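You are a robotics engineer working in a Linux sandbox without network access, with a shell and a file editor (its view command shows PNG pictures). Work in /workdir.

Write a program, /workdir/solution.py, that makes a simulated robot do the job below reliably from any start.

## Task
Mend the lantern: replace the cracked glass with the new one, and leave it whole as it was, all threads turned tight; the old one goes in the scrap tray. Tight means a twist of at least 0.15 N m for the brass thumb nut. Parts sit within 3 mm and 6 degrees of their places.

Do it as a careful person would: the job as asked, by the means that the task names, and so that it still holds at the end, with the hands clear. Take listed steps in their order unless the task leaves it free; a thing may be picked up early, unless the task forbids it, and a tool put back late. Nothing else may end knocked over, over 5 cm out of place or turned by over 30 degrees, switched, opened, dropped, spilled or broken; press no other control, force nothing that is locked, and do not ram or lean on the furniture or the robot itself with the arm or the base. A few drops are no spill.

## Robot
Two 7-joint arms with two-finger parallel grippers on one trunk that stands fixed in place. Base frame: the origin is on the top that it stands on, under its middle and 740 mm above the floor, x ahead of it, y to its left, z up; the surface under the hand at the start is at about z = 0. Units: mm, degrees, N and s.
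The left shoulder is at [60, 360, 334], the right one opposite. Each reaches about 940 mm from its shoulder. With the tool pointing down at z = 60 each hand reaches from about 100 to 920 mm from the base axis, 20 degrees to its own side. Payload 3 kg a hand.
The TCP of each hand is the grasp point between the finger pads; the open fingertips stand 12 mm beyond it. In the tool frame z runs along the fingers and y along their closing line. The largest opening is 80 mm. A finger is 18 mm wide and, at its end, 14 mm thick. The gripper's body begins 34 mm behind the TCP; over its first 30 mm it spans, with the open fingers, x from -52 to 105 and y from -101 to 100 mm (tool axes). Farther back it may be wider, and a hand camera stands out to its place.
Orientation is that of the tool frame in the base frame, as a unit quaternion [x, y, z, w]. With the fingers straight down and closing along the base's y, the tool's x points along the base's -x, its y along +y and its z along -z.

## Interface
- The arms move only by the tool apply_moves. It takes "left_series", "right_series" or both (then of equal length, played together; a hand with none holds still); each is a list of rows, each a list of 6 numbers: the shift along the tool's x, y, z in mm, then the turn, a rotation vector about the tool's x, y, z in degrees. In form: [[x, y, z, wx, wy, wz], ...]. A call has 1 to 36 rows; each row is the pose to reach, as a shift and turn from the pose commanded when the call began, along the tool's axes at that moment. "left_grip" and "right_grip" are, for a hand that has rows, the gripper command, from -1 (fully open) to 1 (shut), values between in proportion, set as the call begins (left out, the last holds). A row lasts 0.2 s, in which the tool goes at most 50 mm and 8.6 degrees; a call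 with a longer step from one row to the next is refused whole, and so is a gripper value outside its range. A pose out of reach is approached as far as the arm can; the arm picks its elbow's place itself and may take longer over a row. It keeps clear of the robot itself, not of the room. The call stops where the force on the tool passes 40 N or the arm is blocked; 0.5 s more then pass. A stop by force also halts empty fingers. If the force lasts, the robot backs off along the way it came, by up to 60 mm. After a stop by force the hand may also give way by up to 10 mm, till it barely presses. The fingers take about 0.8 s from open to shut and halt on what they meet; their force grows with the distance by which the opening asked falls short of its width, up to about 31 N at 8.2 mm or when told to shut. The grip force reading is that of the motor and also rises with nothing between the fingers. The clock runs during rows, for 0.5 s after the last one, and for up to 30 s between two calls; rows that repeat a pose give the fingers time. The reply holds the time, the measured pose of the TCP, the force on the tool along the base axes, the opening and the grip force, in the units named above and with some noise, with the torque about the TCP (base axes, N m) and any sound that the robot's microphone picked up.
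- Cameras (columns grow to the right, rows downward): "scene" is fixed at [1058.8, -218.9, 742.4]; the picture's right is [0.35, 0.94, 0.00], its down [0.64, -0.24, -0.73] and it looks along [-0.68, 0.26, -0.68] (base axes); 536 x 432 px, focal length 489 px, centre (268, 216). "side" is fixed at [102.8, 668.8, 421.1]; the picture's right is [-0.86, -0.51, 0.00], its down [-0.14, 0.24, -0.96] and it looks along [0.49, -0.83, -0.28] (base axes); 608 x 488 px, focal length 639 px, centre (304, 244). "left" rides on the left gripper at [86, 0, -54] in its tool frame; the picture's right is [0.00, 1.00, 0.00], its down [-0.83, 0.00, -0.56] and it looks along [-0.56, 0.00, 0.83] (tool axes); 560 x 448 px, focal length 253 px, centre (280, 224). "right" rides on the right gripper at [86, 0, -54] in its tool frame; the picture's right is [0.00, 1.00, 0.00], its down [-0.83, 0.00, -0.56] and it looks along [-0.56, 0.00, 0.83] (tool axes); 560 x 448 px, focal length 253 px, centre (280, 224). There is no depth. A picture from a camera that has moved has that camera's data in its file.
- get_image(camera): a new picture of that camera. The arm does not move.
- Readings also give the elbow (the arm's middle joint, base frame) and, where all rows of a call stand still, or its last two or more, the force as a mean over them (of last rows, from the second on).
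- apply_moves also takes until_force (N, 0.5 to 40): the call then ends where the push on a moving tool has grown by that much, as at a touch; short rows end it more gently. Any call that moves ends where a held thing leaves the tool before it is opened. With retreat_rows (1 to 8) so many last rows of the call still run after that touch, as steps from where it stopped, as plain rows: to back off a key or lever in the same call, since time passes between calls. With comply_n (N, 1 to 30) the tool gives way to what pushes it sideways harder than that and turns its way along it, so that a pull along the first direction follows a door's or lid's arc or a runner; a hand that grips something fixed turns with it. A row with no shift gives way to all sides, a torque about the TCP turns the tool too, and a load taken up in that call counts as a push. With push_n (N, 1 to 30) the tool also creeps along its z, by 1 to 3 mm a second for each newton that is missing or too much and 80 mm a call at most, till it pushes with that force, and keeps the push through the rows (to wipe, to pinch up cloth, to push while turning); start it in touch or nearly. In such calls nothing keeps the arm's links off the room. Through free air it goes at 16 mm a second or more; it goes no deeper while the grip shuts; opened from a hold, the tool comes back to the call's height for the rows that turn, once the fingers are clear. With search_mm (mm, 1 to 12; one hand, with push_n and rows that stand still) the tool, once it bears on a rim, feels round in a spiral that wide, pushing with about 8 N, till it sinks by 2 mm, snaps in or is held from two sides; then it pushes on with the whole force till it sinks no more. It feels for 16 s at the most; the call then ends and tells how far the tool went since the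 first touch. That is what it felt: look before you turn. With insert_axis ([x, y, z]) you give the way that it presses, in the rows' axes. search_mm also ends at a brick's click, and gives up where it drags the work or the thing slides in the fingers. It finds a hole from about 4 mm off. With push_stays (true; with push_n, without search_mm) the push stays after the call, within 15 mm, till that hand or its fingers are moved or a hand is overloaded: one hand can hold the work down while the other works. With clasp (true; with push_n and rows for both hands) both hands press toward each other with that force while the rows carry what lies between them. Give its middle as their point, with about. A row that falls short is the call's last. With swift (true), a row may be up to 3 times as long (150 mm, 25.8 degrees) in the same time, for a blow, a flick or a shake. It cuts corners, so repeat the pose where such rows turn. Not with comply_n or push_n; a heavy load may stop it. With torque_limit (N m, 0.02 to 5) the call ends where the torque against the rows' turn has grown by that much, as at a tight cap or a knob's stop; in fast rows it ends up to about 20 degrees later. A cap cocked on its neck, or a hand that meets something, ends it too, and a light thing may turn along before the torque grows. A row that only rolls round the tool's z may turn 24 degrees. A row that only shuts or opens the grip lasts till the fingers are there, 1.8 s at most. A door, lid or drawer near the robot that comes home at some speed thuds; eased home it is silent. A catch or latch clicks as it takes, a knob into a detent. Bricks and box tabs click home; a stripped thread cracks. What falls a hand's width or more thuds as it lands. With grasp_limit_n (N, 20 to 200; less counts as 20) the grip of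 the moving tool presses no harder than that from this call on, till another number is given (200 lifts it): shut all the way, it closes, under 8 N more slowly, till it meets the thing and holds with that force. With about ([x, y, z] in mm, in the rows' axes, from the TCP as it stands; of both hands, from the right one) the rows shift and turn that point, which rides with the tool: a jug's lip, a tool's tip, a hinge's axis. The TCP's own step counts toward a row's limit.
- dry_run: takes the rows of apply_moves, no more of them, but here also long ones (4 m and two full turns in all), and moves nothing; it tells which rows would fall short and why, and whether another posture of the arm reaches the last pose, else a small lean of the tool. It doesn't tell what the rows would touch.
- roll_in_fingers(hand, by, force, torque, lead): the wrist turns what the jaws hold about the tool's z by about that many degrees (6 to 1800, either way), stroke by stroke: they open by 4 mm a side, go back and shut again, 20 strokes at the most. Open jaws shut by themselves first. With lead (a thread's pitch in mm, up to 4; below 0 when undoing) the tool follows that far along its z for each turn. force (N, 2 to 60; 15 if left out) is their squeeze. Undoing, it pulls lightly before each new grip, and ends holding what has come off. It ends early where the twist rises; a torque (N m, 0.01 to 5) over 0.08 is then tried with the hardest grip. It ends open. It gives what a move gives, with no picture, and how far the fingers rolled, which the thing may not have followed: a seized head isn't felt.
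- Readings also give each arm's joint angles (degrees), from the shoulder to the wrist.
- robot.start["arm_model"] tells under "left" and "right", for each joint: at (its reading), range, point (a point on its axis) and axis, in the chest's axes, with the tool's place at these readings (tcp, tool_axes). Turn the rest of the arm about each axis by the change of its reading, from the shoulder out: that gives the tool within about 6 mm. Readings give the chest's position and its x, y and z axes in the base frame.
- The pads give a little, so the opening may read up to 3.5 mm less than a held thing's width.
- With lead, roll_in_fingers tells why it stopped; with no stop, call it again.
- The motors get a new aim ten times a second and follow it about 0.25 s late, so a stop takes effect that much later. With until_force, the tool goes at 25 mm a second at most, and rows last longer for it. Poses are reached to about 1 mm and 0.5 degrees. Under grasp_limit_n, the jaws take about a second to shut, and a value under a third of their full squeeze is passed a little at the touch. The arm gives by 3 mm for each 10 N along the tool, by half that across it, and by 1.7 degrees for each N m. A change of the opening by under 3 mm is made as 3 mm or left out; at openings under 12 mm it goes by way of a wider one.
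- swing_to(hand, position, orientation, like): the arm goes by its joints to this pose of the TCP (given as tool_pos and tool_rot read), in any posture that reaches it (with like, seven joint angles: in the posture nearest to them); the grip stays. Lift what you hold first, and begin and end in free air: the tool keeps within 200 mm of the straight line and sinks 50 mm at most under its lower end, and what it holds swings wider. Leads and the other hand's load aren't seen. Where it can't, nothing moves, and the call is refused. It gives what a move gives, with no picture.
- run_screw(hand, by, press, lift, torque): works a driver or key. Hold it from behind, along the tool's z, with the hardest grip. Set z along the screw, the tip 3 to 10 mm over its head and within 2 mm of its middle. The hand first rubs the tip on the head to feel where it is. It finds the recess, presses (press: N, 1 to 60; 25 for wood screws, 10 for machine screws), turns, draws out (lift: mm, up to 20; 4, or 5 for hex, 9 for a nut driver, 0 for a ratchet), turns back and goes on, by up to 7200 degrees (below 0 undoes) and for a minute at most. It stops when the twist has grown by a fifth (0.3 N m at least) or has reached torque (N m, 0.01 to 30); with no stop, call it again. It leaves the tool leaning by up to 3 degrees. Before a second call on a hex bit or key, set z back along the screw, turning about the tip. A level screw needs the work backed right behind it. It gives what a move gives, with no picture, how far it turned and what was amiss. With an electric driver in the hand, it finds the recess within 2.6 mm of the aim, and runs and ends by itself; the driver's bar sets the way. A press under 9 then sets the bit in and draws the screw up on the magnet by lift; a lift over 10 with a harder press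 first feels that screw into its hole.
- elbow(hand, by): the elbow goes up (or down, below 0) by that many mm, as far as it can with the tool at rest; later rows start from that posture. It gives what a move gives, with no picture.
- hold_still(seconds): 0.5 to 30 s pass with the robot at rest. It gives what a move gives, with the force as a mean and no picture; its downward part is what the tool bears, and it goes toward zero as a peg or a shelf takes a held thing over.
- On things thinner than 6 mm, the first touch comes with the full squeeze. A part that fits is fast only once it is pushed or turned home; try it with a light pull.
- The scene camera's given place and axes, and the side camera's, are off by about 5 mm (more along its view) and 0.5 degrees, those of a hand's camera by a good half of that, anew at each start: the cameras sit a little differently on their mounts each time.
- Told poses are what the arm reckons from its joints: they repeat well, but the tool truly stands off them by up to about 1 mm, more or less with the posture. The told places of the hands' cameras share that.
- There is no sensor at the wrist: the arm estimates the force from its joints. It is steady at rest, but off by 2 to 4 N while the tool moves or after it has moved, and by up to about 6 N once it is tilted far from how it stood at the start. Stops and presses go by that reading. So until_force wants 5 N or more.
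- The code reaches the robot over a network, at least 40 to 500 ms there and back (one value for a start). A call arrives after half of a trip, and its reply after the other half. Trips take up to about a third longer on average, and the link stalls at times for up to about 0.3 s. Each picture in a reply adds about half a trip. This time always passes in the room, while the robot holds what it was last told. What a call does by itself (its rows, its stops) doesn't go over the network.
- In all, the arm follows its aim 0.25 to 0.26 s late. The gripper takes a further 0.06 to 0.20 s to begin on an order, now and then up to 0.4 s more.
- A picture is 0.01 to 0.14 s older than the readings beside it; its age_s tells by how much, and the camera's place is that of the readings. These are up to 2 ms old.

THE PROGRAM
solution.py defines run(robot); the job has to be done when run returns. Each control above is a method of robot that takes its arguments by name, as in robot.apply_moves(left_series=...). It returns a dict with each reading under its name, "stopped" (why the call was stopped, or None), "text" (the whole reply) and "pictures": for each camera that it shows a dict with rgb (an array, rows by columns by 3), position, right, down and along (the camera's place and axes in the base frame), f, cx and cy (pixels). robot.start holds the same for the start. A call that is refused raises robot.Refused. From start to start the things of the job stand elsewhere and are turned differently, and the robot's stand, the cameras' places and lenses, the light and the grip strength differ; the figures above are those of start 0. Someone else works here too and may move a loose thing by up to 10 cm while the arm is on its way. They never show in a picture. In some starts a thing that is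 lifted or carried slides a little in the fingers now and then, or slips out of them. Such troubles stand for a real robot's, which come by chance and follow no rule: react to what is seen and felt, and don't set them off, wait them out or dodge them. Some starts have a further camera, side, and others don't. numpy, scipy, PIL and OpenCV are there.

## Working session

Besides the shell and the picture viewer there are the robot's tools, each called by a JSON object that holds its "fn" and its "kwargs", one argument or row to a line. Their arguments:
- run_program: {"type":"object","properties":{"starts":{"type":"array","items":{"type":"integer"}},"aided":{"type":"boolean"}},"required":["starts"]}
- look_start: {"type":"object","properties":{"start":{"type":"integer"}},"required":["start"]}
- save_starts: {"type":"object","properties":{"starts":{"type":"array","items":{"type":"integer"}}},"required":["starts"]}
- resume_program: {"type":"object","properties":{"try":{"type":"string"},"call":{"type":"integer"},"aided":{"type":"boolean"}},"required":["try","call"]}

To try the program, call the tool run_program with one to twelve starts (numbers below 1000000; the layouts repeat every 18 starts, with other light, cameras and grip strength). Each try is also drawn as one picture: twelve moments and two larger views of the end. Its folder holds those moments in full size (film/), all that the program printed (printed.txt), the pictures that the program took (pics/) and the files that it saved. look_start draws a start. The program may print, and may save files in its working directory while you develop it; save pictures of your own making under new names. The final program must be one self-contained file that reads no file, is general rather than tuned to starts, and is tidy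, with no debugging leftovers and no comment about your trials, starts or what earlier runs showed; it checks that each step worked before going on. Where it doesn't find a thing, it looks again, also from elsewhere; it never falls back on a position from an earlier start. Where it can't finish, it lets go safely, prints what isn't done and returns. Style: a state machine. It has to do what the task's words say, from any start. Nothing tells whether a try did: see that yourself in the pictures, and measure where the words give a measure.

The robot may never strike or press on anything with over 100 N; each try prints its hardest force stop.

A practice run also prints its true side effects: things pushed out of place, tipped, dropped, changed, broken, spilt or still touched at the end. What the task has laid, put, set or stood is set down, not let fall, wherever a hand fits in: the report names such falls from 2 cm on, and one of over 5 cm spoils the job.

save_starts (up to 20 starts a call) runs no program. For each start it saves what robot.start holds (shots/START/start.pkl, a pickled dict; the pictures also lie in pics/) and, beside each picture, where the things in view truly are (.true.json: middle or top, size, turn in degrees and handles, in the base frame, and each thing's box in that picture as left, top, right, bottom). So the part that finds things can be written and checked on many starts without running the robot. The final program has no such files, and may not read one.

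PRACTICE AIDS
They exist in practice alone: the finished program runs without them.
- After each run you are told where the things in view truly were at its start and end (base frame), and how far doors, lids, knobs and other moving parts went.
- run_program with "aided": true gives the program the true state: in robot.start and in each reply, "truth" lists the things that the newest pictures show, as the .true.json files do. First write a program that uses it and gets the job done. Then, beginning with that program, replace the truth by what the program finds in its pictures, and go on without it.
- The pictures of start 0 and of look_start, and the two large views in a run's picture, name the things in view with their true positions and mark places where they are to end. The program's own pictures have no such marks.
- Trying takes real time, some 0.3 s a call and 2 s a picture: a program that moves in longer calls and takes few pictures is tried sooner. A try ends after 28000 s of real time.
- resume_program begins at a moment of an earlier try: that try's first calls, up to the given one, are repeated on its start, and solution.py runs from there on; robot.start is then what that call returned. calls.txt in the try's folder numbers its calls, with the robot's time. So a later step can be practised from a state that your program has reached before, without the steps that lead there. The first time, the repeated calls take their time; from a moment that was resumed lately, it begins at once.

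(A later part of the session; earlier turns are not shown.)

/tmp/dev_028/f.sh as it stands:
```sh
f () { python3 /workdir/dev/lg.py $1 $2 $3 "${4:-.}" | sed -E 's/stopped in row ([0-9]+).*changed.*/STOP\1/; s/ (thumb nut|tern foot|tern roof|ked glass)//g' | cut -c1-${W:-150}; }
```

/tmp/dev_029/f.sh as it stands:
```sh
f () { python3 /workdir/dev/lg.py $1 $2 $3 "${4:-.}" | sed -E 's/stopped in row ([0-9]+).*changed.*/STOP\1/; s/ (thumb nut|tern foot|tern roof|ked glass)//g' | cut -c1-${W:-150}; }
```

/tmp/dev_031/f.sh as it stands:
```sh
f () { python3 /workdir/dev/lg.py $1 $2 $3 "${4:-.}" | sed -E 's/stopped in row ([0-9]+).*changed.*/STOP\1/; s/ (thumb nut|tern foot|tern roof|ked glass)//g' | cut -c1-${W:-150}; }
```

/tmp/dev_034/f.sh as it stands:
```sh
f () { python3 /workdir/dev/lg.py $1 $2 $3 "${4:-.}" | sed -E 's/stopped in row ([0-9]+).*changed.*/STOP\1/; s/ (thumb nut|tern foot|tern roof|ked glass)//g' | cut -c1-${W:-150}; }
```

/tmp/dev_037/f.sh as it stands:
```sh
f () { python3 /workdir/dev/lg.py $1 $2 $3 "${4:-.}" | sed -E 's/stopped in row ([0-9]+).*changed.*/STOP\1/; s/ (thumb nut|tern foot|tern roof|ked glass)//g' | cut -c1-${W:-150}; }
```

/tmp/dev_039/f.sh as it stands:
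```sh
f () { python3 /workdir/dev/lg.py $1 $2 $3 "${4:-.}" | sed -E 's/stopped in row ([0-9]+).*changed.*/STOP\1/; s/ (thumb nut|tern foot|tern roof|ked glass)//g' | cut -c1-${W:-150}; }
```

```bash
cd /workdir; ls runs | tail -30; . dev/f.sh; W=190 f 040_start277 1 160 | grep -v "get_image\|dry_run" | head -120
```

```text
037_start4034
037_start5045
038_start2021
038_start275
038_start3025
038_start418
038_start421
038_start426
038_start429
038_start431
039_start275
039_start3025
039_start421
039_start431
039_start434
039_start439
039_start441
039_start443
040_start275
040_start277
040_start3025
040_start403
040_start409
040_start412
040_start421
040_start431
040_start434
040_start439
040_start441
040_start443
[6] l 2 [381.9 561.3 380.3] y0.0 tilt0.0 e5 F[1.0, -0.1, -1.1] Tz0.11 w80.0 g0.0 
[7] l 0 [336.7 689.6 399.7] y50.1 tilt0.1 e35 F[1.3, -0.5, -0.8] Tz0.07 w80.0 g0.1 
[9] r 16 G-1.0 [222. 204.9 449.8] y74.0 tilt0.1 e8 F[-0.3, -0.9, 2.6] Tz-0.02 w80.0 g0.0 
[11] dry r 3/14 at [200. 244. 450.] y50 roll27 to [136. 333. 450.] y-6 the other arm 
[12] dry r 6/16 at [166. 182. 450.] y34 roll45 to [136. 333. 450.] y-6 the other arm 
[13] dry r 11/18 at [221. 290. 450.] y9 roll67 to [136. 333. 450.] y-6 the other arm 
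[14] dry r 1/18 at [197. 221. 450.] y69 roll7 to [136. 333. 450.] y-6 the other arm 
[15] dry r 12/22 at [166. 182. 450.] y-11 roll90 to [136. 333. 450.] y-6 the other arm 
[16] dry r 6/22 at [166. 182. 450.] y79 roll0 to [136. 333. 450.] y-6 the other arm 
[17] dry r 15/22 at [221. 290. 450.] y-14 roll90 to [136. 333. 450.] y-6 the other arm 
[18] dry r 11/22 at [231. 282. 450.] y38 roll37 to [136. 333. 450.] y-6 the other arm 
[19] dry r 2/11 at [201. 227. 450.] y58 roll18 to [142. 281. 450.] y19 the other arm 
[20] dry r 7/14 at [155. 187. 450.] y35 roll45 to [142. 281. 450.] y19 the other arm 
[21] dry r 3/14 at [217. 299. 450.] y57 roll19 to [142. 281. 450.] y19 the other arm 
[22] dry r 9/15 at [205. 259. 450.] y25 roll52 to [142. 281. 450.] y19 the other arm 
[23] dry r 7/17 at [197. 231. 450.] y34 roll43 to [142. 281. 450.] y19 the other arm 
[24] dry r 2/17 at [201. 227. 450.] y76 roll0 to [142. 281. 450.] y19 the other arm 
[25] dry r 12/19 at [155. 187. 450.] y16 roll64 to [142. 281. 450.] y19 the other arm 
[26] dry r 8/19 at [158. 178. 450.] y61 roll19 to [142. 281. 450.] y19 the other arm 
[27] dry r 4/17 at [194. 234. 420.] y59 roll18 to [ 36. 343. 420.] y-6 the other arm 
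[28] dry r 6/19 at [160. 180. 420.] y49 roll30 to [ 36. 343. 420.] y-6 the other arm 
[29] dry r 11/21 at [199. 282. 420.] y19 roll59 to [ 36. 343. 420.] y-6 the other arm 
[30] dry r 3/21 at [197. 219. 420.] y70 roll7 to [ 36. 343. 420.] y-6 the other arm 
[31] dry r 6/22 at [194. 234. 420.] y42 roll36 to [ 36. 343. 420.] y-6 the other arm 
[32] dry r 4/22 at [194. 234. 420.] y77 roll0 to [ 36. 343. 420.] y-6 the other arm 
[33] dry r 9/25 at [167. 181. 420.] y26 roll53 to [ 36. 343. 420.] y-6 the other arm 
[34] dry r 6/25 at [160. 180. 420.] y80 roll0 to [ 36. 343. 420.] y-6 the other arm 
[35] dry r 4/13 at [174. 222. 420.] y58 roll21 to [ 47. 248. 420.] y19 the other arm 
[36] dry r 8/16 at [111. 152. 420.] y41 roll43 to [ 47. 248. 420.] y19 the other arm 
[37] dry r 4/16 at [200. 269. 420.] y63 roll14 to [ 47. 248. 420.] y19 the other arm 
[38] dry r 10/19 at [198. 224. 420.] y32 roll44 to [ 47. 248. 420.] y19 the other arm 
[39] dry r 6/19 at [190. 217. 420.] y50 roll28 to [ 47. 248. 420.] y19 the other arm 
[40] dry r 4/19 at [174. 222. 420.] y79 roll0 to [ 47. 248. 420.] y19 the other arm 
[41] dry r 13/21 at [111. 152. 420.] y12 roll72 to [ 47. 248. 420.] y19 the other arm 
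[42] dry r 10/21 at [104. 160. 420.] y64 roll22 to [ 47. 248. 420.] y19 the other arm 
[43] dry r 13/18 at [252. 310. 400.] y1 roll73 to [255. 320. 400.] y-6 the other arm 
[44] dry r 15/19 at [255. 320. 400.] y-6 roll80 to [255. 320. 400.] y-6 the other arm 
[45] dry r 7/19 at [254. 318. 400.] y47 roll27 to [255. 320. 400.] y-6 the other arm 
[46] dry r 18/22 at [255. 320. 400.] y-6 roll80 to [255. 320. 400.] y-6 the other arm 
[47] dry r 18/23 at [252. 310. 400.] y-6 roll80 to [255. 320. 400.] y-6 the other arm 
[48] dry r 17/23 at [252. 310. 400.] y9 roll65 to [255. 320. 400.] y-6 the other arm 
[49] dry r 19/23 at [255. 320. 400.] y-6 roll80 to [255. 320. 400.] y-6 the other arm 
[50] dry r 19/23 at [255. 320. 400.] y-6 roll80 to [255. 320. 400.] y-6 the other arm 
[51] dry r 15/21 at [250. 304. 400.] y-16 roll90 to [255. 320. 400.] y-31 the other arm 
[52] dry r 16/21 at [247. 293. 400.] y-24 roll98 to [255. 320. 400.] y-31 the other arm 
[53] dry r 7/21 at [251. 305. 400.] y44 roll30 to [255. 320. 400.] y-31 the other arm 
[54] dry r 21/26 at [272. 306. 400.] y-25 roll98 to [255. 320. 400.] y-31 the other arm 
[55] dry r 17/28 at [238. 262. 400.] y-31 roll105 to [255. 320. 400.] y-31 the other arm 
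[56] dry r 20/28 at [250. 304. 400.] y-1 roll75 to [255. 320. 400.] y-31 the other arm 
[57] dry r 22/28 at [240. 266. 400.] y-31 roll105 to [255. 320. 400.] y-31 the other arm 
[58] dry r 23/28 at [251. 306. 400.] y-24 roll98 to [255. 320. 400.] y-31 the other arm 
[59] dry r 9/14 at [250. 304. 400.] y27 roll47 to [255. 320. 400.] y19 the other arm 
[60] dry r 14/18 at [255. 320. 400.] y19 roll55 to [255. 320. 400.] y19 the other arm 
[61] dry r 4/18 at [200. 224. 400.] y70 roll6 to [255. 320. 400.] y19 the other arm 
[62] dry r 15/19 at [255. 320. 400.] y19 roll55 to [255. 320. 400.] y19 the other arm 
[63] dry r 12/17 at [250. 304. 400.] y19 roll55 to [255. 320. 400.] y19 the other arm 
[64] dry r 12/17 at [253. 312. 400.] y27 roll47 to [255. 320. 400.] y19 the other arm 
[65] dry r 16/20 at [255. 320. 400.] y19 roll55 to [255. 320. 400.] y19 the other arm 
[66] dry r 16/20 at [255. 320. 400.] y19 roll55 to [255. 320. 400.] y19 the other arm 
[68] r 14 G-1.0 [362.7 267.2 449.4] y-205.9 tilt0.2 e36 F[-2.0, 0.1, 0.6] Tz0.02 w80.0 g0.0 
[71] r 11 [242.2 18.3 449.9] y-206.0 tilt0.2 e-80 F[0.9, 0.9, 1.5] Tz0.0 w80.0 g0.1 
[73] l 2 [336.7 689.5 399.7] y50.1 tilt0.1 e34 F[1.4, -0.6, 0.1] Tz0.08 w80.0 g0.1 
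[74] l 0 [545.8 243.1 700. ] y-13.6 tilt0.2 e-1 F[1.2, 1.2, 0.1] Tz0.15 w80.0 g0.1 
[76] r 20 G-1.0 [247.6 314.7 239.6] y-215.6 tilt0.1 e67 F[0.5, -0.9, 2.1] Tz0.02 w80.0 g0.1 
[79] r 12 G-1.0 [247.6 315.2 240.1] y74.2 tilt0.2 e43 F[-3.2, 0.0, 1.9] Tz0.0 w80.0 g0.0 
[82] r 12 G-1.0 [247.5 315.8 240. ] y4.5 tilt0.2 e22 F[2.7, -0.9, 1.8] Tz-0.16 w80.0 g0.1 
[83] fit LANTERN [6, 7, 8, 4, 5] [247.7 318. 0. ] y-135.0 t0.0 d[0.2 3. 0. ] s0.92 ok [-1.2 0.4 -0.8 0.1 0.2 -0.3] [247.0, 318.0, 71.0] y-135.0 t0 
[83] guesses new glass [4, 5] ['[ 23.5 197.8 55. ] t0 s0.38', '[408. 237.1 55. ] t0 s0.25', '[431.1 195. 55. ] t0 s0.25'] glass [23.0, 198.0, 55.0] y-44.0 t0 | [247.0, 318.0, 73.0] y-135.0 t
[83] fit GLASS [4, 5] [ 23.4 197.8 0. ] y0.0 t0.0 d[-0.1 -0. 0. ] s0.77 ok glass [23.0, 198.0, 55.0] y-44.0 t0 | [247.0, 318.0, 73.0] y-135.0 t0 
[85] r 25 G-1.0 [377.8 -41.4 450.2] y45.0 tilt0.3 e-9 F[0.0, -1.2, 0.6] Tz-0.04 w80.0 g0.1 
[88] r 14 G-1.0 [281.9 32. 450.1] y-35.0 tilt0.2 e-48 F[0.3, -1.0, 0.7] Tz-0.08 w80.0 g0.0 
[91] r 24 G-1.0 [ 450.5 -137.3 450. ] y-234.9 tilt0.1 e32 F[-1.3, 1.4, 0.5] Tz-0.27 w80.0 g0.2 
[92] STATE UNSCREW nut dry 67 real 56 cpu 5 
[93] dry r 20/36 at [209. 279. 260.] y10 roll67 to [209. 279. 152.] y10 the other arm 
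[94] dry r 20/36 at [209. 279. 260.] y10 roll67 to [209. 279. 152.] y10 the other arm 
[95] dry r 20/36 at [209. 279. 260.] y10 roll67 to [209. 279. 152.] y10 the other arm 
[96] dry r 20/36 at [209. 279. 260.] y10 roll67 to [209. 279. 152.] y10 the other arm 
[97] dry r 20/36 at [209. 279. 260.] y10 roll67 to [209. 279. 152.] y10 the other arm 
[98] dry r 20/36 at [209. 279. 260.] y10 roll67 to [209. 279. 152.] y10 the other arm 
[99] dry r 21/36 at [209. 279. 260.] y10 roll67 to [209. 279. 152.] y10 the other arm 
[100] dry r 21/36 at [209. 279. 260.] y10 roll67 to [209. 279. 152.] y10 the other arm 
[101] dry r 20/36 at [209. 279. 260.] y10 roll67 to [209. 279. 152.] y10 the other arm 
[102] dry r 20/36 at [209. 279. 260.] y10 roll67 to [209. 279. 152.] y10 the other arm 
[103] dry r 20/36 at [209. 279. 260.] y10 roll67 to [209. 279. 152.] y10 the other arm 
[104] dry r 20/36 at [209. 279. 260.] y10 roll67 to [209. 279. 152.] y10 the other arm 
[105] dry r 20/36 at [209. 279. 260.] y10 roll67 to [209. 279. 152.] y10 the other arm 
[106] dry r 20/36 at [209. 279. 260.] y10 roll67 to [209. 279. 152.] y10 the other arm 
[107] dry r 21/36 at [209. 279. 260.] y10 roll67 to [209. 279. 152.] y10 the other arm 
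[108] dry r 21/36 at [209. 279. 260.] y10 roll67 to [209. 279. 152.] y10 the other arm 
[109] dry r 20/36 at [209. 279. 260.] y20 roll57 to [209. 279. 152.] y20 the other arm 
[110] dry r 20/36 at [209. 279. 260.] y20 roll57 to [209. 279. 152.] y20 the other arm 
[111] dry r 20/36 at [209. 279. 260.] y20 roll57 to [209. 279. 152.] y20 the other arm 
[112] dry r 20/36 at [209. 279. 260.] y20 roll57 to [209. 279. 152.] y20 the other arm 
[113] dry r 20/36 at [209. 279. 260.] y20 roll57 to [209. 279. 152.] y20 the other arm 
[114] dry r 20/36 at [209. 279. 260.] y20 roll57 to [209. 279. 152.] y20 the other arm 
[115] dry r 21/36 at [209. 279. 260.] y20 roll57 to [209. 279. 152.] y20 the other arm 
[116] dry r 21/36 at [209. 279. 260.] y20 roll57 to [209. 279. 152.] y20 the other arm 
[117] dry r 20/36 at [209. 279. 260.] y10 roll67 to [209. 279. 152.] y10 the other arm 
[118] dry r 20/36 at [209. 279. 260.] y10 roll67 to [209. 279. 152.] y10 the other arm 
[119] dry r 20/36 at [209. 279. 260.] y10 roll67 to [209. 279. 152.] y10 the other arm 
[120] dry r 20/36 at [209. 279. 260.] y10 roll67 to [209. 279. 152.] y10 the other arm 
[121] dry r 20/36 at [209. 279. 260.] y10 roll67 to [209. 279. 152.] y10 the other arm 
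[122] dry r 20/36 at [209. 279. 260.] y10 roll67 to [209. 279. 152.] y10 the other arm 
[123] dry r 21/36 at [209. 279. 260.] y10 roll67 to [209. 279. 152.] y10 the other arm 
[124] dry r 21/36 at [209. 279. 260.] y10 roll67 to [209. 279. 152.] y10 the other arm 
[125] dry r 20/36 at [209. 279. 260.] y20 roll57 to [209. 279. 152.] y20 the other arm 
[126] dry r 20/36 at [209. 279. 260.] y20 roll57 to [209. 279. 152.] y20 the other arm 
[127] dry r 20/36 at [209. 279. 260.] y20 roll57 to [209. 279. 152.] y20 the other arm 
[128] dry r 20/36 at [209. 279. 260.] y20 roll57 to [209. 279. 152.] y20 the other arm 
[129] dry r 20/36 at [209. 279. 260.] y20 roll57 to [209. 279. 152.] y20 the other arm 
[130] dry r 20/36 at [209. 279. 260.] y20 roll57 to [209. 279. 152.] y20 the other arm 
[131] dry r 21/36 at [209. 279. 260.] y20 roll57 to [209. 279. 152.] y20 the other arm 
[132] dry r 21/36 at [209. 279. 260.] y20 roll57 to [209. 279. 152.] y20 the other arm 
[134] r 33 G0.05 [208.2 279.1 211.6] y30.3 tilt0.2 e33 F[-0.5, 0.5, 2.1] Tz0.12 w37.4 g0.1 
[135] fit LANTERN [12] [248. 318.6 0. ] y-134.8 t0.0 d[0.3 0.5 0. ] s0.87 ok [247.0, 318.0, 71.0] y-135.0 t0 
[136] r 4 [209.7 279.3 176.5] y29.7 tilt0.0 e74 F[1.7, -1.9, 1.3] Tz0.04 w37.4 g0.1 
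[137] r 2 [209. 280.1 176.6] y30.1 tilt0.0 e74 F[1.6, -1.2, 2.2] Tz0.04 w37.4 g0.1 
[138] r 2 [209.7 279.2 176.5] y30.1 tilt0.0 e74 F[1.5, -0.7, 2.0] Tz0.03 w37.4 g0.0 
[139] fit LANTERN [13] [248.1 318.3 0. ] y-134.8 t0.0 d[ 0.1 -0.3 0. ] s0.90 ok [247.0, 318.0, 71.0] y-135.0 t0 
[140] r 4 [209.6 279.1 176.2] y80.2 tilt0.2 e95 F[1.6, -1.2, 1.6] Tz-0.04 w37.4 g0.2 
```

```bash
cd /workdir; . dev/f.sh; W=190 f 040_start277 140 215 | grep -v "dry " | head -70; for s in 403 421 439; do echo == $s; W=170 f 040_start$s 90 260 'blocked|STATE|PRINT' | head -8; done
```

```text
[140] r 4 [209.6 279.1 176.2] y80.2 tilt0.2 e95 F[1.6, -1.2, 1.6] Tz-0.04 w37.4 g0.2 
[141] fit NUT [13, 14] [208.6 278.6 131.9] y-135.1 t0.0 d[-0.6 -0.9 0.9] s0.97 ok [286.0, 357.0, 137.0] y-135.0 t0 | [209.0, 279.0, 137.0] y-135.0 t0 
[142] r 8 [208.8 278.8 165.3] y30.0 tilt0.3 e75 F[0.1, -1.4, 2.7] Tz-0.01 w37.4 g0.0 
[143] r 5 {'until_force': 7.0} [208.2 278.5 151.1] y30.1 tilt0.3 e77 F[0.7, -0.4, 2.0] Tz0.2 w37.4 g0.1 
[144] r 1 G1.0 [208.3 278.6 151.3] y30.0 tilt0.2 e77 F[0.5, 0.7, 2.0] Tz0.17 w22.7 g39.8 
[145] r 15 {'torque_limit': 0.4} [208.7 278.3 151.4] y79.6 tilt0.2 e99 F[0.3, -0.5, 2.3] Tz0.18 w22.7 g40.2 
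[146] fit LANTERN [15] [247.7 318.3 0. ] y-135.1 t0.0 d[0.1 0.8 0. ] s0.79 ok [248.0, 318.0, 71.0] y-135.0 t0 
[147] r 4 G0.19 [208.6 278.4 151.2] y46.4 tilt0.0 e80 F[1.5, -1.2, 1.2] Tz-0.11 w31.8 g0.0 stopped in row 4 (left hand): the arm was blocked (arm near the other arm) 
[147] PRINT UNSCREW: the right arm did not get there: stopped in row 4 (left hand): the arm was blocked (arm near the other arm) 
[148] r 1 G-0.0 [208.7 278.4 151.2] y46.4 tilt0.0 e82 F[1.5, -1.1, 1.2] Tz-0.1 w41.8 g0.0 
[150] r 3 {'until_force': 15.0} [208.8 277.7 161. ] y46.4 tilt0.0 e84 F[0.2, -1.5, -0.8] Tz-0.09 w41.8 g0.0 
[152] r 11 G0.05 [208.8 278.7 211.5] y10.3 tilt0.2 e62 F[0.3, -0.9, 2.3] Tz0.03 w37.8 g0.0 
[153] fit LANTERN [16] [247.4 318. 0. ] y-135.0 t0.0 d[0.1 0.1 0. ] s0.94 ok [248.0, 318.0, 71.0] y-135.0 t0 
[154] r 4 [208.6 278.5 176.7] y10.4 tilt0.1 e82 F[0.4, 1.4, 2.7] Tz0.29 w37.8 g0.0 
[155] r 2 [208.7 278.5 176.9] y10.4 tilt0.2 e81 F[0.4, 1.4, 2.7] Tz0.29 w37.8 g0.0 
[156] r 2 [209. 280.2 176.1] y10.4 tilt0.4 e84 F[0.5, -0.4, 3.1] Tz0.24 w37.8 g0.0 
[157] fit LANTERN [17] [248. 318.4 0. ] y-135.0 t0.0 d[0.7 0.5 0. ] s0.95 ok [248.0, 318.0, 71.0] y-135.0 t0 
[158] r 4 [209.1 280.3 176.1] y80.6 tilt0.4 e117 F[0.2, -0.8, 1.4] Tz0.13 w37.8 g0.1 
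[159] fit NUT [17, 18] [208.9 279. 131.3] y-135.2 t0.0 d[ 0.5 -0.1 -0.7] s0.96 ok [286.0, 357.0, 137.0] y-135.0 t0 | [209.0, 279.0, 138.0] y-85.0 t0 
[160] r 11 [208. 278.8 165.4] y10.2 tilt0.3 e86 F[-0.8, -0.8, 2.3] Tz0.09 w37.8 g0.1 
[161] r 2 [209.3 278.4 165.5] y10.3 tilt0.2 e86 F[-1.4, -1.6, 2.5] Tz0.12 w37.8 g0.0 
[162] r 2 [208.8 279.1 165.5] y10.8 tilt0.5 e85 F[-0.8, -1.2, 3.3] Tz0.04 w37.8 g0.1 
[163] r 5 {'until_force': 7.0} [208.9 279.7 151.3] y10.8 tilt0.5 e87 F[0.4, -0.3, 5.8] Tz0.15 w37.8 g0.1 
[164] r 1 G1.0 [209.2 279.5 151.3] y10.8 tilt0.6 e87 F[0.7, -2.4, 4.4] Tz0.11 w23.7 g40.1 
[165] r 21 {'torque_limit': 0.4} [208.7 280. 151.5] y80.5 tilt0.3 e120 F[0.1, -0.1, 1.8] Tz0.19 w23.7 g40.0 
[166] fit LANTERN [19] [247.9 318.4 0. ] y-135.2 t0.0 d[-0.1 0.6 0. ] s0.83 ok [247.0, 318.0, 71.0] y-135.0 t0 
[167] r 4 G0.19 [208.6 280.1 151.5] y10.1 tilt0.5 e87 F[1.7, -1.8, 0.2] Tz-0.01 w31.7 g0.1 
[168] r 4 G1.0 [208.9 279.7 151.6] y80.9 tilt0.3 e121 F[0.3, 0.6, 1.7] Tz-0.08 w22.2 g40.2 
[169] r 4 G0.19 [208.4 279.7 152. ] y9.9 tilt0.4 e87 F[1.0, -1.4, 2.5] Tz-0.07 w32.2 g0.1 
[170] r 4 G1.0 [208.8 279.9 151.5] y80.8 tilt0.3 e121 F[-0.1, -0.4, 1.4] Tz0.03 w23.7 g39.5 
[171] r 4 G0.19 [208.8 279.5 151.5] y10.4 tilt0.4 e88 F[0.0, -1.2, 3.1] Tz-0.04 w31.7 g0.0 
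[172] r 4 G1.0 [208.5 279.5 151.7] y80.8 tilt0.3 e121 F[-0.4, 0.8, 0.3] Tz-0.06 w22.2 g40.1 
[173] r 4 G0.19 [209.5 279.3 151.8] y10.3 tilt0.4 e84 F[-1.3, 0.4, 0.9] Tz0.01 w32.3 g0.0 
[174] r 4 G1.0 [208.6 279.9 151.4] y80.8 tilt0.2 e122 F[0.5, 1.4, 2.3] Tz-0.1 w23.7 g40.4 
[175] r 1 G0.19 [209.1 279.5 151.4] y80.8 tilt0.2 e122 F[0.2, -3.0, 2.2] Tz0.0 w31.7 g0.1 
[176] fit LANTERN [20] [247.7 318.7 0. ] y-134.7 t0.0 d[0.1 0.6 0. ] s0.81 ok [247.0, 318.0, 71.0] y-135.0 t0 
[177] r 4 [208.6 279.9 152. ] y10.6 tilt0.5 e84 F[0.4, -0.8, 1.2] Tz0.01 w31.7 g0.1 
[178] fit NUT [20, 21] [208.4 278.9 132.7] y-134.3 t0.0 d[-0.5 -0.1 1.4] s0.99 ok [286.0, 357.0, 137.0] y-135.0 t0 | [208.0, 279.0, 138.0] y-94.0 t0 
[179] r 2 [208.3 278.6 151.1] y10.8 tilt0.3 e87 F[0.2, -0.5, 1.1] Tz0.01 w31.7 g0.1 
[180] r 2 [208.6 278.6 150.9] y10.3 tilt0.3 e87 F[0.1, 0.4, 0.2] Tz0.01 w31.7 g0.0 
[181] r 2 [208.4 278.8 151.8] y10.3 tilt0.3 e87 F[0.7, -1.4, -0.3] Tz-0.11 w31.7 g0.1 
[182] r 4 G1.0 [208.3 278.8 152.1] y80.6 tilt0.2 e122 F[-1.0, -5.7, 1.8] Tz-0.08 w22.2 g40.2 
[183] r 4 G0.19 [208.5 279.2 152.5] y10.0 tilt0.2 e87 F[0.2, -1.1, 2.0] Tz-0.06 w32.2 g0.1 
[184] r 4 G1.0 [208.3 279.3 152.5] y80.8 tilt0.1 e121 F[0.5, 2.7, 0.6] Tz0.01 w23.7 g39.6 
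[185] r 4 G0.19 [208.7 279.4 152.1] y10.0 tilt0.2 e88 F[-0.2, -1.2, 2.2] Tz0.1 w31.7 g0.0 
[186] r 4 G1.0 [208.3 279.3 152.2] y80.5 tilt0.1 e122 F[0.2, 3.0, 2.8] Tz0.04 w22.2 g40.4 
[187] r 4 G0.19 [209.4 279.1 151.8] y9.6 tilt0.2 e87 F[-0.1, -0.7, 2.1] Tz0.16 w32.3 g0.1 
[188] r 4 G1.0 [208.3 279.2 152.6] y80.6 tilt0.1 e121 F[-1.1, -0.8, 0.0] Tz0.13 w23.7 g40.7 
[189] r 1 G0.19 [208.6 278.8 152.3] y80.3 tilt0.1 e121 F[-1.3, -2.0, 0.2] Tz0.13 w31.7 g0.1 
[190] fit LANTERN [22] [247.3 318.4 0. ] y-134.3 t0.0 d[0.4 0.1 0. ] s0.81 ok [247.0, 318.0, 71.0] y-135.0 t0 
[191] r 4 [208.7 278.8 152.1] y10.3 tilt0.0 e88 F[-0.1, -1.2, 0.1] Tz-0.21 w31.7 g0.0 
[192] fit NUT [22, 23] [208.3 278.6 133.5] y-134.5 t0.0 d[-0.1 -0.3 0.8] s0.98 ok [286.0, 357.0, 137.0] y-135.0 t0 | [208.0, 279.0, 139.0] y176.0 t0 
[193] r 2 [208.9 278.8 151.8] y10.6 tilt0.0 e88 F[-0.2, -1.1, 0.1] Tz-0.2 w31.7 g0.1 
[194] r 2 [208. 278.2 150.8] y10.6 tilt0.0 e88 F[0.4, -0.5, 0.2] Tz-0.11 w31.7 g0.0 
[195] r 2 [208.3 279.7 151.8] y10.0 tilt0.0 e87 F[-0.4, -0.4, -0.1] Tz-0.03 w31.7 g0.0 
[196] r 4 G1.0 [207.9 279. 151.9] y80.4 tilt0.1 e121 F[0.1, -1.0, 1.2] Tz-0.06 w22.2 g39.4 
[197] r 4 G0.19 [208.2 279.2 151.9] y9.9 tilt0.2 e88 F[-1.2, 0.0, 0.7] Tz-0.05 w32.2 g0.0 
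[198] r 4 G1.0 [208. 279.4 151.9] y80.0 tilt0.2 e121 F[-2.8, -1.2, 1.9] Tz-0.05 w23.7 g40.0 
[199] r 4 G0.19 [208. 279.9 152. ] y9.9 tilt0.2 e87 F[-0.6, -2.4, 1.1] Tz0.08 w31.7 g0.0 
[200] r 4 G1.0 [207.9 279.7 152.1] y80.0 tilt0.0 e121 F[-0.2, -2.1, 0.8] Tz0.06 w22.2 g40.3 
[201] r 4 G0.19 [207.9 279.8 152.7] y9.8 tilt0.3 e87 F[0.6, -1.8, 0.1] Tz-0.06 w32.3 g0.1 
[202] r 4 G1.0 [207.9 279.4 151.6] y80.3 tilt0.3 e121 F[0.2, -0.7, 2.1] Tz0.09 w23.8 g40.0 
[203] r 1 G0.19 [207.9 279.4 151.5] y80.0 tilt0.3 e120 F[0.1, -0.2, 1.1] Tz0.04 w31.8 g0.2 
[204] fit LANTERN [24] [247.1 318.8 0. ] y-134.5 t0.0 d[0.2 1. 0. ] s0.81 ok [247.0, 318.0, 71.0] y-135.0 t0 
[205] r 4 [207.8 279.7 151.5] y10.0 tilt0.1 e87 F[1.0, -1.8, 1.9] Tz0.12 w31.8 g0.1 
[206] fit NUT [24, 25] [208. 279.1 133.9] y-134.0 t0.0 d[-0.3 0.5 0.4] s0.97 ok [285.0, 357.0, 137.0] y-135.0 t0 | [208.0, 279.0, 140.0] y85.0 t0 
[207] r 2 [208.5 278.6 151.4] y10.4 tilt0.4 e87 F[1.5, -1.0, 1.1] Tz-0.03 w31.8 g0.0 
[208] r 2 [207.7 279.5 151.2] y10.4 tilt0.3 e88 F[1.3, -1.5, 1.5] Tz0.06 w31.8 g0.0 
[209] r 2 [208.7 278.6 152.5] y10.4 tilt0.3 e88 F[-0.1, -1.0, 1.9] Tz-0.04 w31.8 g0.1 
[210] r 4 G1.0 [207.9 279. 152.7] y80.5 tilt0.4 e122 F[-0.1, -1.0, 3.9] Tz-0.03 w22.2 g40.0 
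== 403
[92] STATE UNSCREW nut dry 67 real 56 cpu 4 
[134] r 27 G0.05 [208.8 278.8 223.4] y29.9 tilt0.1 e25 F[-1.8, 1.8, 0.6] Tz0.05 w38.3 g0.0 stopped in row 27 (left hand): the arm was blocked (arm near the other arm) 
[134] PRINT UNSCREW: the right arm did not get there: stopped in row 27 (left hand): the arm was blocked (arm near the other arm) 
[137] STATE UNSCREW nut dry 109 real 86 cpu 5 
== 421
[92] STATE UNSCREW nut dry 67 real 64 cpu 5 
[161] r 2 [208.5 279.3 150.9] y30.0 tilt0.1 e77 F[-1.4, -1.6, -1.1] Tz-0.1 w31.8 g0.1 stopped in row 2 (left hand): the arm was blocked (arm near the other arm) 
[161] PRINT UNSCREW: the right arm did not get there: stopped in row 2 (left hand): the arm was blocked (arm near the other arm) 
[164] STATE UNSCREW nut dry 101 real 165 cpu 6 
== 439
[93] STATE UNSCREW nut dry 67 real 64 cpu 4 
[143] r 2 [209.4 278.8 165.2] y29.9 tilt0.1 e78 F[0.4, 0.3, 0.2] Tz-0.35 w37.8 g0.0 stopped in row 2 (left hand): the arm was blocked (arm near the other arm) 
[143] PRINT UNSCREW: the right arm did not get there: stopped in row 2 (left hand): the arm was blocked (arm near the other arm) 
[146] STATE UNSCREW nut dry 109 real 107 cpu 6 
```

```bash
cd /workdir; grep -n "blocked" runs/040_start277/printed.txt runs/040_start277/*.txt | head; diff /tmp/dev_037/p5_job.py dev/p5_job.py | head -150
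```

```text
runs/040_start277/printed.txt:1:UNSCREW: the right arm did not get there: stopped in row 4 (left hand): the arm was blocked (arm near the other arm); the commanded pose is now the measured one
runs/040_start277/dev.txt:128:[147 t87.8]     r 4 {'right_grip': 0.19999999999999996} [208.6 278.4 151.2] y46.4 tilt0.0 e80 F[1.5, -1.2, 1.2] Tz-0.11 w31.8 g0.0 stopped in row 4 (left hand): the arm was blocked (arm near the other arm); the commanded pose is now the measured one 
runs/040_start277/dev.txt:129:[147 t89.7] PRINT UNSCREW: the right arm did not get there: stopped in row 4 (left hand): the arm was blocked (arm near the other arm); the commanded pose is now the measured one
runs/040_start277/printed.txt:1:UNSCREW: the right arm did not get there: stopped in row 4 (left hand): the arm was blocked (arm near the other arm); the commanded pose is now the measured one
17a18,19
>     MAKE_ROOM = "make_room"
>     PUT_BACK = "put_back"
25a28
>     While the lantern stands slid aside, home is its own place, and room_for the nut that is to be fetched.
27a31
>     HAND_ROOM = 205.0  # how far from its middle the lantern may be in the hand's way
33c37
<              (0, 4.5), (-12, 4.5), (-22, 4.5), (12, -4.5), (24, -4.5), (38, -4.5))
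---
>              (0, 4.5), (-12, 4.5), (-22, 4.5), (12, -4.5), (24, -4.5), (38, -4.5), (0, 6.5), (0, -6.5))
40a45
>         self.first_yaw = self.home = self.room_for = None
49c54
<             if part and self.in_doubt:
---
>             if part and (self.in_doubt or self.room_for):
58a64,67
>         for nut in filter(self.hemmed_in, self.nuts):
>             return State.MAKE_ROOM, nut
>         if self.room_for:
>             return self.next_while_aside(self.room_for)
62a72,73
>         if due is None and self.out_of_place():
>             return State.PUT_BACK, None
68a80,87
>     def next_while_aside(self, nut):
>         """The lantern stands aside only till the nut has been fetched, or has been tried for in vain."""
>         if nut.where is Where.LOST and not self.troubles[State.SEARCH, nut]:
>             return State.SEARCH, nut
>         if self.lies_by(nut, self.home) and self.troubles[State.PICK_UP, nut] < 4:
>             return State.PICK_UP, nut
>         return State.PUT_BACK, None
> 
81a101,115
>     def lies_by(self, nut, place):
>         """Whether a nut lies on the table so near a place that the lantern there may be in the hand's way."""
>         return (nut.where in (Where.TABLE, Where.ASTRAY) and nut.middle(nut.pose)[2] < FOOT_H
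>                 and length(nut.middle(nut.pose) - place) < self.HAND_ROOM)
> 
>     def hemmed_in(self, nut):
>         """Whether the hand has not got at a nut, and sliding the lantern aside may help."""
>         return (self.troubles[State.PICK_UP, nut] >= 2 and self.visits[State.MAKE_ROOM, nut] < 3
>                 and self.roof.where is Where.LANTERN and self.lies_by(nut, self.lantern.place))
> 
>     def out_of_place(self):
>         """Whether the lantern has been slid aside, or has turned far along with the nuts."""
>         slid = self.home is not None and length(self.lantern.place - self.home) > 15.0
>         return slid or abs(wrap(self.lantern.yaw - self.first_yaw)) > 22.0
> 
130c164,165
<         self.lantern = Pose.upright(pose.place, find_rod_line(views, pose.place))
---
>         yaw = find_rod_line(views, pose.place)  # the first nut is the one that the other arm leaves less room for
>         self.lantern = Pose.upright(pose.place, yaw + 180.0 * (heading(yaw) @ (other.shoulder - pose.place) < 0))
134c169
<         self.lantern = self.calibrate(arm, self.lantern_shape(), self.lantern, STANDING_TURNED, 240.0, views)
---
>         self.lantern = self.calibrate(arm, self.lantern_shape(from_afar=True), self.lantern, STANDING_TURNED, 240.0, views)
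142c177
<         self.surveyed = True
---
>         self.surveyed, self.first_yaw = True, self.lantern.yaw
219c254
<         for swing in (0, 12, 90) if 65 < pose.tilt < 115 else range(0, 91, 15):
---
>         for swing in (0, 12, 90, 76, 26, 60, 43) if 65 < pose.tilt < 115 else range(0, 91, 15):
234c269
<         blocks = self.blocks([part, "lantern"] if part.where is Where.LANTERN else [part])
---
>         blocks, walls = self.blocks([part, "lantern"] if part.where is Where.LANTERN else [part]), tray_blocks(self.tray)
240c275,276
<                 poses = [pose.raised(lift) for pose, lift in zip(group, lifts) if off_table(pose.raised(lift), opening)]
---
>                 poses = [pose.raised(lift) for pose, lift in zip(group, lifts)]
>                 poses = [pose for pose in poses if off_table(pose, opening) and not straddles(pose, opening, walls)]
249,255c285,287
<     def pick_up(self, part):
<         goal = self.tray if part is self.old else self.lantern
<         arms = self.arms_for(self.pose_of(part).place, goal.place)
<         change = self.setbacks % 3 == 2 and arms[1].serves(self.pose_of(part).place)
<         arm, standing = self.main if part.where is Where.LANTERN else arms[int(change)], part.where is not Where.ASTRAY
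<         if not arm.camera.calibrated and part.where is Where.TABLE:
<             self.calibrate(arm, part.shape, part.pose, (2, 2, 0, 0, 0, 0), part.height + 110)
---
>     def close_on(self, arm, part):
>         """Goes to a part, sees that it is still there, and shuts the fingers on it."""
>         standing = part.where is not Where.ASTRAY
270a303,311
> 
>     def pick_up(self, part):
>         goal = self.tray if part is self.old else self.lantern
>         arms = self.arms_for(self.pose_of(part).place, goal.place)
>         change = self.setbacks % 3 == 2 and arms[1].serves(self.pose_of(part).place)
>         arm = self.main if part.where is Where.LANTERN else arms[int(change)]
>         if not arm.camera.calibrated and part.where is Where.TABLE:
>             self.calibrate(arm, part.shape, part.pose, (2, 2, 0, 0, 0, 0), part.height + 110)
>         self.close_on(arm, part)
285a327,328
>         if part is not self.roof and arm.opening > part.span + 2.2:
>             raise Trouble(f"the fingers hold more than the {part.name}")
300a344,400
>     # ------------------------------------------------------------------ sliding the lantern
> 
>     def can_slide(self, goal, way):
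>         """Whether the lantern can slide to a pose, while the hand that holds it goes through some poses."""
>         arm, blocks = self.main, self.blocks(["lantern"])
>         places, stops = np.linspace(self.lantern.place, goal.place, 7)[2:], way[::-4][::-1]
>         return (self.table.edge_distance(places)[-1] > FOOT_R + 15
>                 and (lift_needed(level_discs(places, FOOT_R), blocks, 1.0) < 0).all()
>                 and all(arm.spans(pose) and lift_needed(arm.discs(pose, arm.WIDE), blocks, 8.0) < 0 for pose in stops)
>                 and arm.reaches(stops) == len(stops))
> 
>     def slide_lantern(self, goals):
>         """Holds the lantern by its chimney, and slides it to the first of some poses that it can get to.
> 
>         Once it is screwed together, the hand bears some of its weight.  If it has tipped a little, it is eased back.
>         """
>         arm = self.main
>         self.close_on(arm, self.roof)
>         if not self.roof.fits(arm.opening):
>             raise Trouble("the fingers missed the chimney")
>         start, ease = arm.aim, 3.5 * all(nut.tight for nut in self.nuts)
>         for goal in goals:
>             end = goal * self.lantern.inverse() * start
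>             way = line(start.raised(ease), end.raised(ease), 4.0, 2.0)
>             if self.can_slide(goal, way):
>                 break
>         else:
>             raise Trouble("the lantern has no free way")
>         if not arm.play([start.raised(ease)] + way + [end] * 2, until_force=20.0):
>             arm.move(end.shifted(np.clip(2.2 * (arm.pose.place[2] - end.place[2]), 0, 10) * unit(start.place - end.place)))
>         moved = arm.pose * start.inverse() * self.lantern
>         self.lantern = Pose.upright(at_height(moved.place, 0), moved.yaw)
>         arm.grip(self.roof.opening)
>         arm.move(arm.aim.backed(ROOF_H + 20), 12.0)
>         self.measure_lantern(self.view(arm.side))
>         if length(self.lantern.place - goal.place) > 15.0 or abs(wrap(self.lantern.yaw - goal.yaw)) > 15.0:
>             raise Trouble("the lantern does not slide")
> 
>     def make_room(self, nut):
>         """Slides the lantern away from a nut, by as little as gives the hand its room."""
>         here, middle = self.lantern.place, nut.middle(nut.pose)
>         self.home, self.room_for = here if self.home is None else self.home, nut
>         gap = length(here - middle)
>         places = [place for place in grid(here, 120.0, 12.0) if length(place - here) < 125 and length(place - middle) > gap + 20]
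>         places.sort(key=lambda place: length(place - here) / 4 - min(length(place - middle), max(180.0, gap + 40)))
>         self.slide_lantern([Pose.upright(place, self.lantern.yaw) for place in places])
>         self.troubles[State.PICK_UP, nut] = 0
>         nut.lose(middle)
```

```bash
cd /workdir; . dev/f.sh; W=170 f 039_start439 60 700 '^\[[0-9]+\] l |STATE|PRINT|\] +l ' | head -40; echo; grep -c . runs/039_start439/dev.txt; grep -l "near the other arm" runs/*/printed.txt
```

```text
[74] l 2 [336.4 689.5 399.7] y50.1 tilt0.3 e34 F[1.2, 0.1, -0.1] Tz0.03 w80.0 g0.1 
[75] l 0 [549.1 254.9 699.9] y-12.0 tilt0.1 e-0 F[-0.3, 2.2, -1.5] Tz0.06 w80.0 g0.0 
[93] STATE UNSCREW nut dry 67 real 77 cpu 4 
[222] STATE PUT_ASIDE nut dry 68 real 331 cpu 5 
[232] STATE UNSCREW nut dry 69 real 378 cpu 7 
[365] PRINT UNSCREW: the right arm did not get there: out of reach 
[368] PRINT RECOVER: the nut left the fingers 
[368] STATE SEARCH nut dry 72 real 745 cpu 8 
[589] l 2 [549. 255.3 699.9] y-11.9 tilt0.1 e-0 F[0.1, 0.1, -1.0] Tz0.04 w80.0 g0.1 
[590] l 0 [496.3 116.6 700.1] y-29.1 tilt0.0 e0 F[1.3, 1.2, -0.8] Tz-0.03 w80.0 g0.0 
[665] PRINT noted nut ASTRAY [194.8 151.9 5.4] tilt 180 axis -90 [201.0, -57.0, 6.0] y63.0 t0 | [195.0, 152.0, 6.0] y-41.0 t180 
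[665] STATE PICK_UP nut dry 347 real 1011 cpu 16 
[675] STATE PUT_ASIDE nut dry 348 real 1036 cpu 17 
[686] STATE SEARCH nut dry 349 real 1097 cpu 20 

847
runs/040_start277/printed.txt
runs/040_start403/printed.txt
runs/040_start421/printed.txt
runs/040_start439/printed.txt
```

```bash
cd /workdir; cat dev/p9_dev.py; sed -n 140,150p runs/040_start277/calls.txt | cut -c1-300
```

```text
# ===== development wrapper (never part of the final program)
import pickle, time as _time, traceback
np.set_printoptions(precision=1, suppress=True, linewidth=250)
_LOG = open('dev.txt', 'w'); _J = [None]; _N = [0]; _VIEWS = []
def log(*a):
    j = _J[0]; print(f"[{_N[0]} t{j.readings['time_s'] if j else 0}]", *a, file=_LOG, flush=True)
def truth(*names):
    t = _J[0].readings.get('truth') or []
    return ' | '.join(f"{x['name'][-9:]} {x.get('centre')} y{x.get('yaw')} t{x.get('tilt')}" for x in t if any(n in x['name'] for n in names))
def sway(h, r):
    a = [a for a in _J[0].arms if a.side == h][0]; P = Pose(r[h+'_tool_pos'], Rotation.from_quat(r[h+'_tool_rot']).as_matrix())
    return (np.array(r[h+'_elbow']) - a.shoulder) @ unit(np.cross(a.wrist(P) - a.shoulder, UP))
class _R:
    def __init__(s, r): s.r = r; s.start = r.start; s.Refused = r.Refused; s.dry = s.drops = 0; s.rng = np.random.default_rng(int(r.start['pictures']['scene']['rgb'].sum()) if 'scene' in r.start.get('pictures', {}) else 1)
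    def dropping(s, k):
        j = _J[0]; h = 'left' if 'left_series' in k else 'right'; arm = [a for a in j.arms if a.side == h][0]; rows = k[h+'_series']
        if not arm.load or len(k) > 1 or len(rows) < 5 or s.drops >= MAXDROPS or not re.search(DROPWHAT, arm.load.name): return None
        if s.rng.random() > (DROP / 3 if arm.load.name == 'nut' else DROP) or j.lantern.place[1] > 200: return None
        n = int(s.rng.integers(1, len(rows))); s.drops += 1
        s.r.apply_moves(**{h+'_series': rows[:n]}); s.r.apply_moves(**{h+'_series': [[0.0]*6]*3, h+'_grip': 1 - (arm.load.span + 9) / 40})
        s.r.apply_moves(**{h+'_series': [[0.0]*6]*3 + [[0, 0, -25.0, 0, 0, 0]]})
        r = s.r.apply_moves(**{h+'_series': [[0.0]*6], h+'_grip': 1.0}); _N[0] += 3
        log('PRINT INJECTED DROP', arm.load.name, r[h+'_tool_pos']); r['stopped'] = 'the held thing left the tool'; return r
    def __getattr__(s, name):
        def f(**k):
            if name == 'dry_run': s.dry += 1
            try: r = s.dropping(k) if name == 'apply_moves' and DROP else None; r = r or getattr(s.r, name)(**k)
            except s.r.Refused as e:
                _N[0] += 1; log('REFUSED', name, e); raise
            _N[0] += 1
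            if name == 'dry_run': s.text = r['text']
            if name == 'get_image' and 'truth' in r: _J[0].readings['truth'] = r['truth']
            if name in ('apply_moves', 'swing_to', 'elbow'):
                h = k.get('hand') or ('left' if 'left_series' in k else 'right')
                P = Pose(r[h+'_tool_pos'], Rotation.from_quat(r[h+'_tool_rot']).as_matrix())
                o = {a: b for a, b in k.items() if 'series' not in a and name != 'swing_to'}
                log('   ', h[0], len(k.get(h+'_series', [])), o or '', P.place, f"y{P.yaw:.1f} tilt{180-P.tilt:.1f} e{sway(h, r):.0f} F{r[h+'_contact_force']} Tz{r[h+'_wrist_torque'][2]} w{r[h+'_grip_width']} g{r[h+'_grasp_force']}", r['stopped'] or '', [l for l in r['text'].split('\n') if 'sound' in l.lower() or 'heard' in l.lower() or 'out of reach' in l] or '')
            return r
        return f
_fit = fit
def best_fit(views, shape, poses, freedom, reach=8.0):
    R = [_fit(views, shape, p, freedom, reach) for p in poses]; k = max(range(len(R)), key=lambda i: (R[i].good, R[i].support))
    log('  best_fit', k, 'of', len(R)); return fit(views, shape, poses[k], freedom, reach)
def fit(views, shape, pose, freedom, reach=8.0, camera=None):
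    r = _fit(views, shape, pose, freedom, reach, camera)
    name = [k for k, v in globals().items() if v is shape and k.isupper()] or ['LANTERN']
    log('  fit', name[0], [getattr(v, 'n', -1) for v in views], r.pose.place, f"y{r.pose.yaw:.1f} t{r.pose.tilt:.1f} d{r.pose.place-pose.place} s{r.support:.2f}", 'ok' if r.good else 'BAD', camera.mount if camera else '',
        truth({'NUT': 'nut', 'NUT_UNDERSIDE': 'nut', 'ROOF': 'roof', 'ROOF_RIM': 'roof', 'GLASS': 'glass', 'LANTERN': 'foot', 'ROD_TIP': 'foot'}.get(name[0], '?')))
    return r
_reaches = Arm.reaches
def reaches(self, poses):
    n = _reaches(self, poses)
    if n < len(poses):
        m = re.search(r'\(row \d+: (.*?);', self.robot.text); p = poses[n]
        log('   dry', self.side[0], f"{n}/{len(poses)} at {p.place.round()} y{wrap(p.yaw):.0f} roll{self.roll(p):.0f} to {poses[-1].place.round()} y{wrap(poses[-1].yaw):.0f}", m and m[1].replace('the arm would meet', ''))
    return n
Arm.reaches = reaches
_guesses = Workplace.guesses
def guesses(self, part, views, *a, **k):
    r = _guesses(self, part, views, *a, **k)
    log('  guesses', part.name, [v.n for v in views], [f"{part.middle(p)} t{p.tilt:.0f} s{v:.2f}" for p, v in r], truth(part.name.split()[-1])); return r
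Workplace.guesses = guesses
_note = Workplace.note
def note(self, part, pose):
    _note(self, part, pose); log('PRINT noted', part.name, part.where.name, part.middle(part.pose), f'tilt {part.pose.tilt:.0f} axis {bearing(part.pose.axes[:, 2]):.0f}', truth(part.name.split()[-1]))
Workplace.note = note
_view = Workplace.view
def view(self, name):
    v = _view(self, name); v.n = len(_VIEWS)
    _VIEWS.append(dict(n=v.n, call=_N[0], cam=name, jpg=cv2.imencode('.png', v.rgb.astype('u1'))[1], told=(v.told.place, v.told.axes), f=v.focal, c=v.centre, mount=v.camera.mount.copy(), wood=v.camera.wood, limbs=v.limbs,
                       tool=v.tool and (v.tool.place, v.tool.axes), opening=v.opening, load=v.load, truth=self.readings.get('truth'), state=getattr(self, 'now', None)))
    return v
Workplace.view = view
_next = Job.next_state
def next_state(self):
    s, p = _next(self); self.now = (s.name, p and p.name)
    log('STATE', s.name, p and p.name, 'dry', self.robot.dry, f'real {_time.time()-self.t0:.0f} cpu {_time.process_time():.0f}')
    snap = {k: v for k, v in self.__dict__.items() if k not in ('robot', 'readings')}
    try:
        for a in self.arms: a.robot = a.readings = None
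        _SNAPS[_N[0]] = _dump(snap)
    finally:
        for a in self.arms: a.robot, a.readings = self.robot, self.readings
    if STOP_AT and s.name == STOP_AT: return State.DONE, None
    return s, p
Job.next_state = next_state
_SNAPS = {}
_screw = Job.screw_in
def screw_in(self, *a):
    t = _screw(self, *a)
    if t is not None: log('TWIST', round(float(t), 2))
    return t
Job.screw_in = screw_in
def _dump(o):
    import io
    class P(pickle.Pickler):
        def persistent_id(s, x):
            for k, v in globals().items():
                if v is x and (isinstance(x, (type, Shape, Body)) or callable(x)) and getattr(x, '__module__', __name__) == __name__ and not k.startswith('_'): return k
    b = io.BytesIO(); P(b).dump(o); return b.getvalue()
def _load(b):
    import io
    class U(pickle.Unpickler):
        def persistent_load(s, k): return globals()[k]
    return U(io.BytesIO(b)).load()
_print = print
def print(*a, **k):
    if 'file' not in k: log('PRINT', *a)
    _print(*a, **k)
def run(robot):
    r = _R(robot)
    if RESUME:
        _N[0] = RESUME[0]; j = Job.__new__(Job); j.__dict__.update(_load(RESUME[1]))
        j.robot, j.readings = r, dict(robot.start)
        for a in j.arms: a.robot, a.readings = r, j.readings
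    else: j = Job(r)
    j.t0 = _time.time(); _J[0] = j
    try:
        if 'experiment' in globals(): experiment(j)
        else: j.run()
    except Exception:
        log(traceback.format_exc()); _print(traceback.format_exc()[-600:])
    finally:
        pickle.dump(_VIEWS, open('views.pkl', 'wb')); pickle.dump(_SNAPS, open('snaps.pkl', 'wb'))
140 78.0 s apply_moves
141 78.2 s get_image
142 80.5 s apply_moves
143 82.2 s apply_moves
144 83.4 s apply_moves
145 87.8 s apply_moves
146 87.9 s get_image
147 89.7 s apply_moves
148 90.7 s apply_moves
149 91.0 s dry_run
150 92.3 s apply_moves
```

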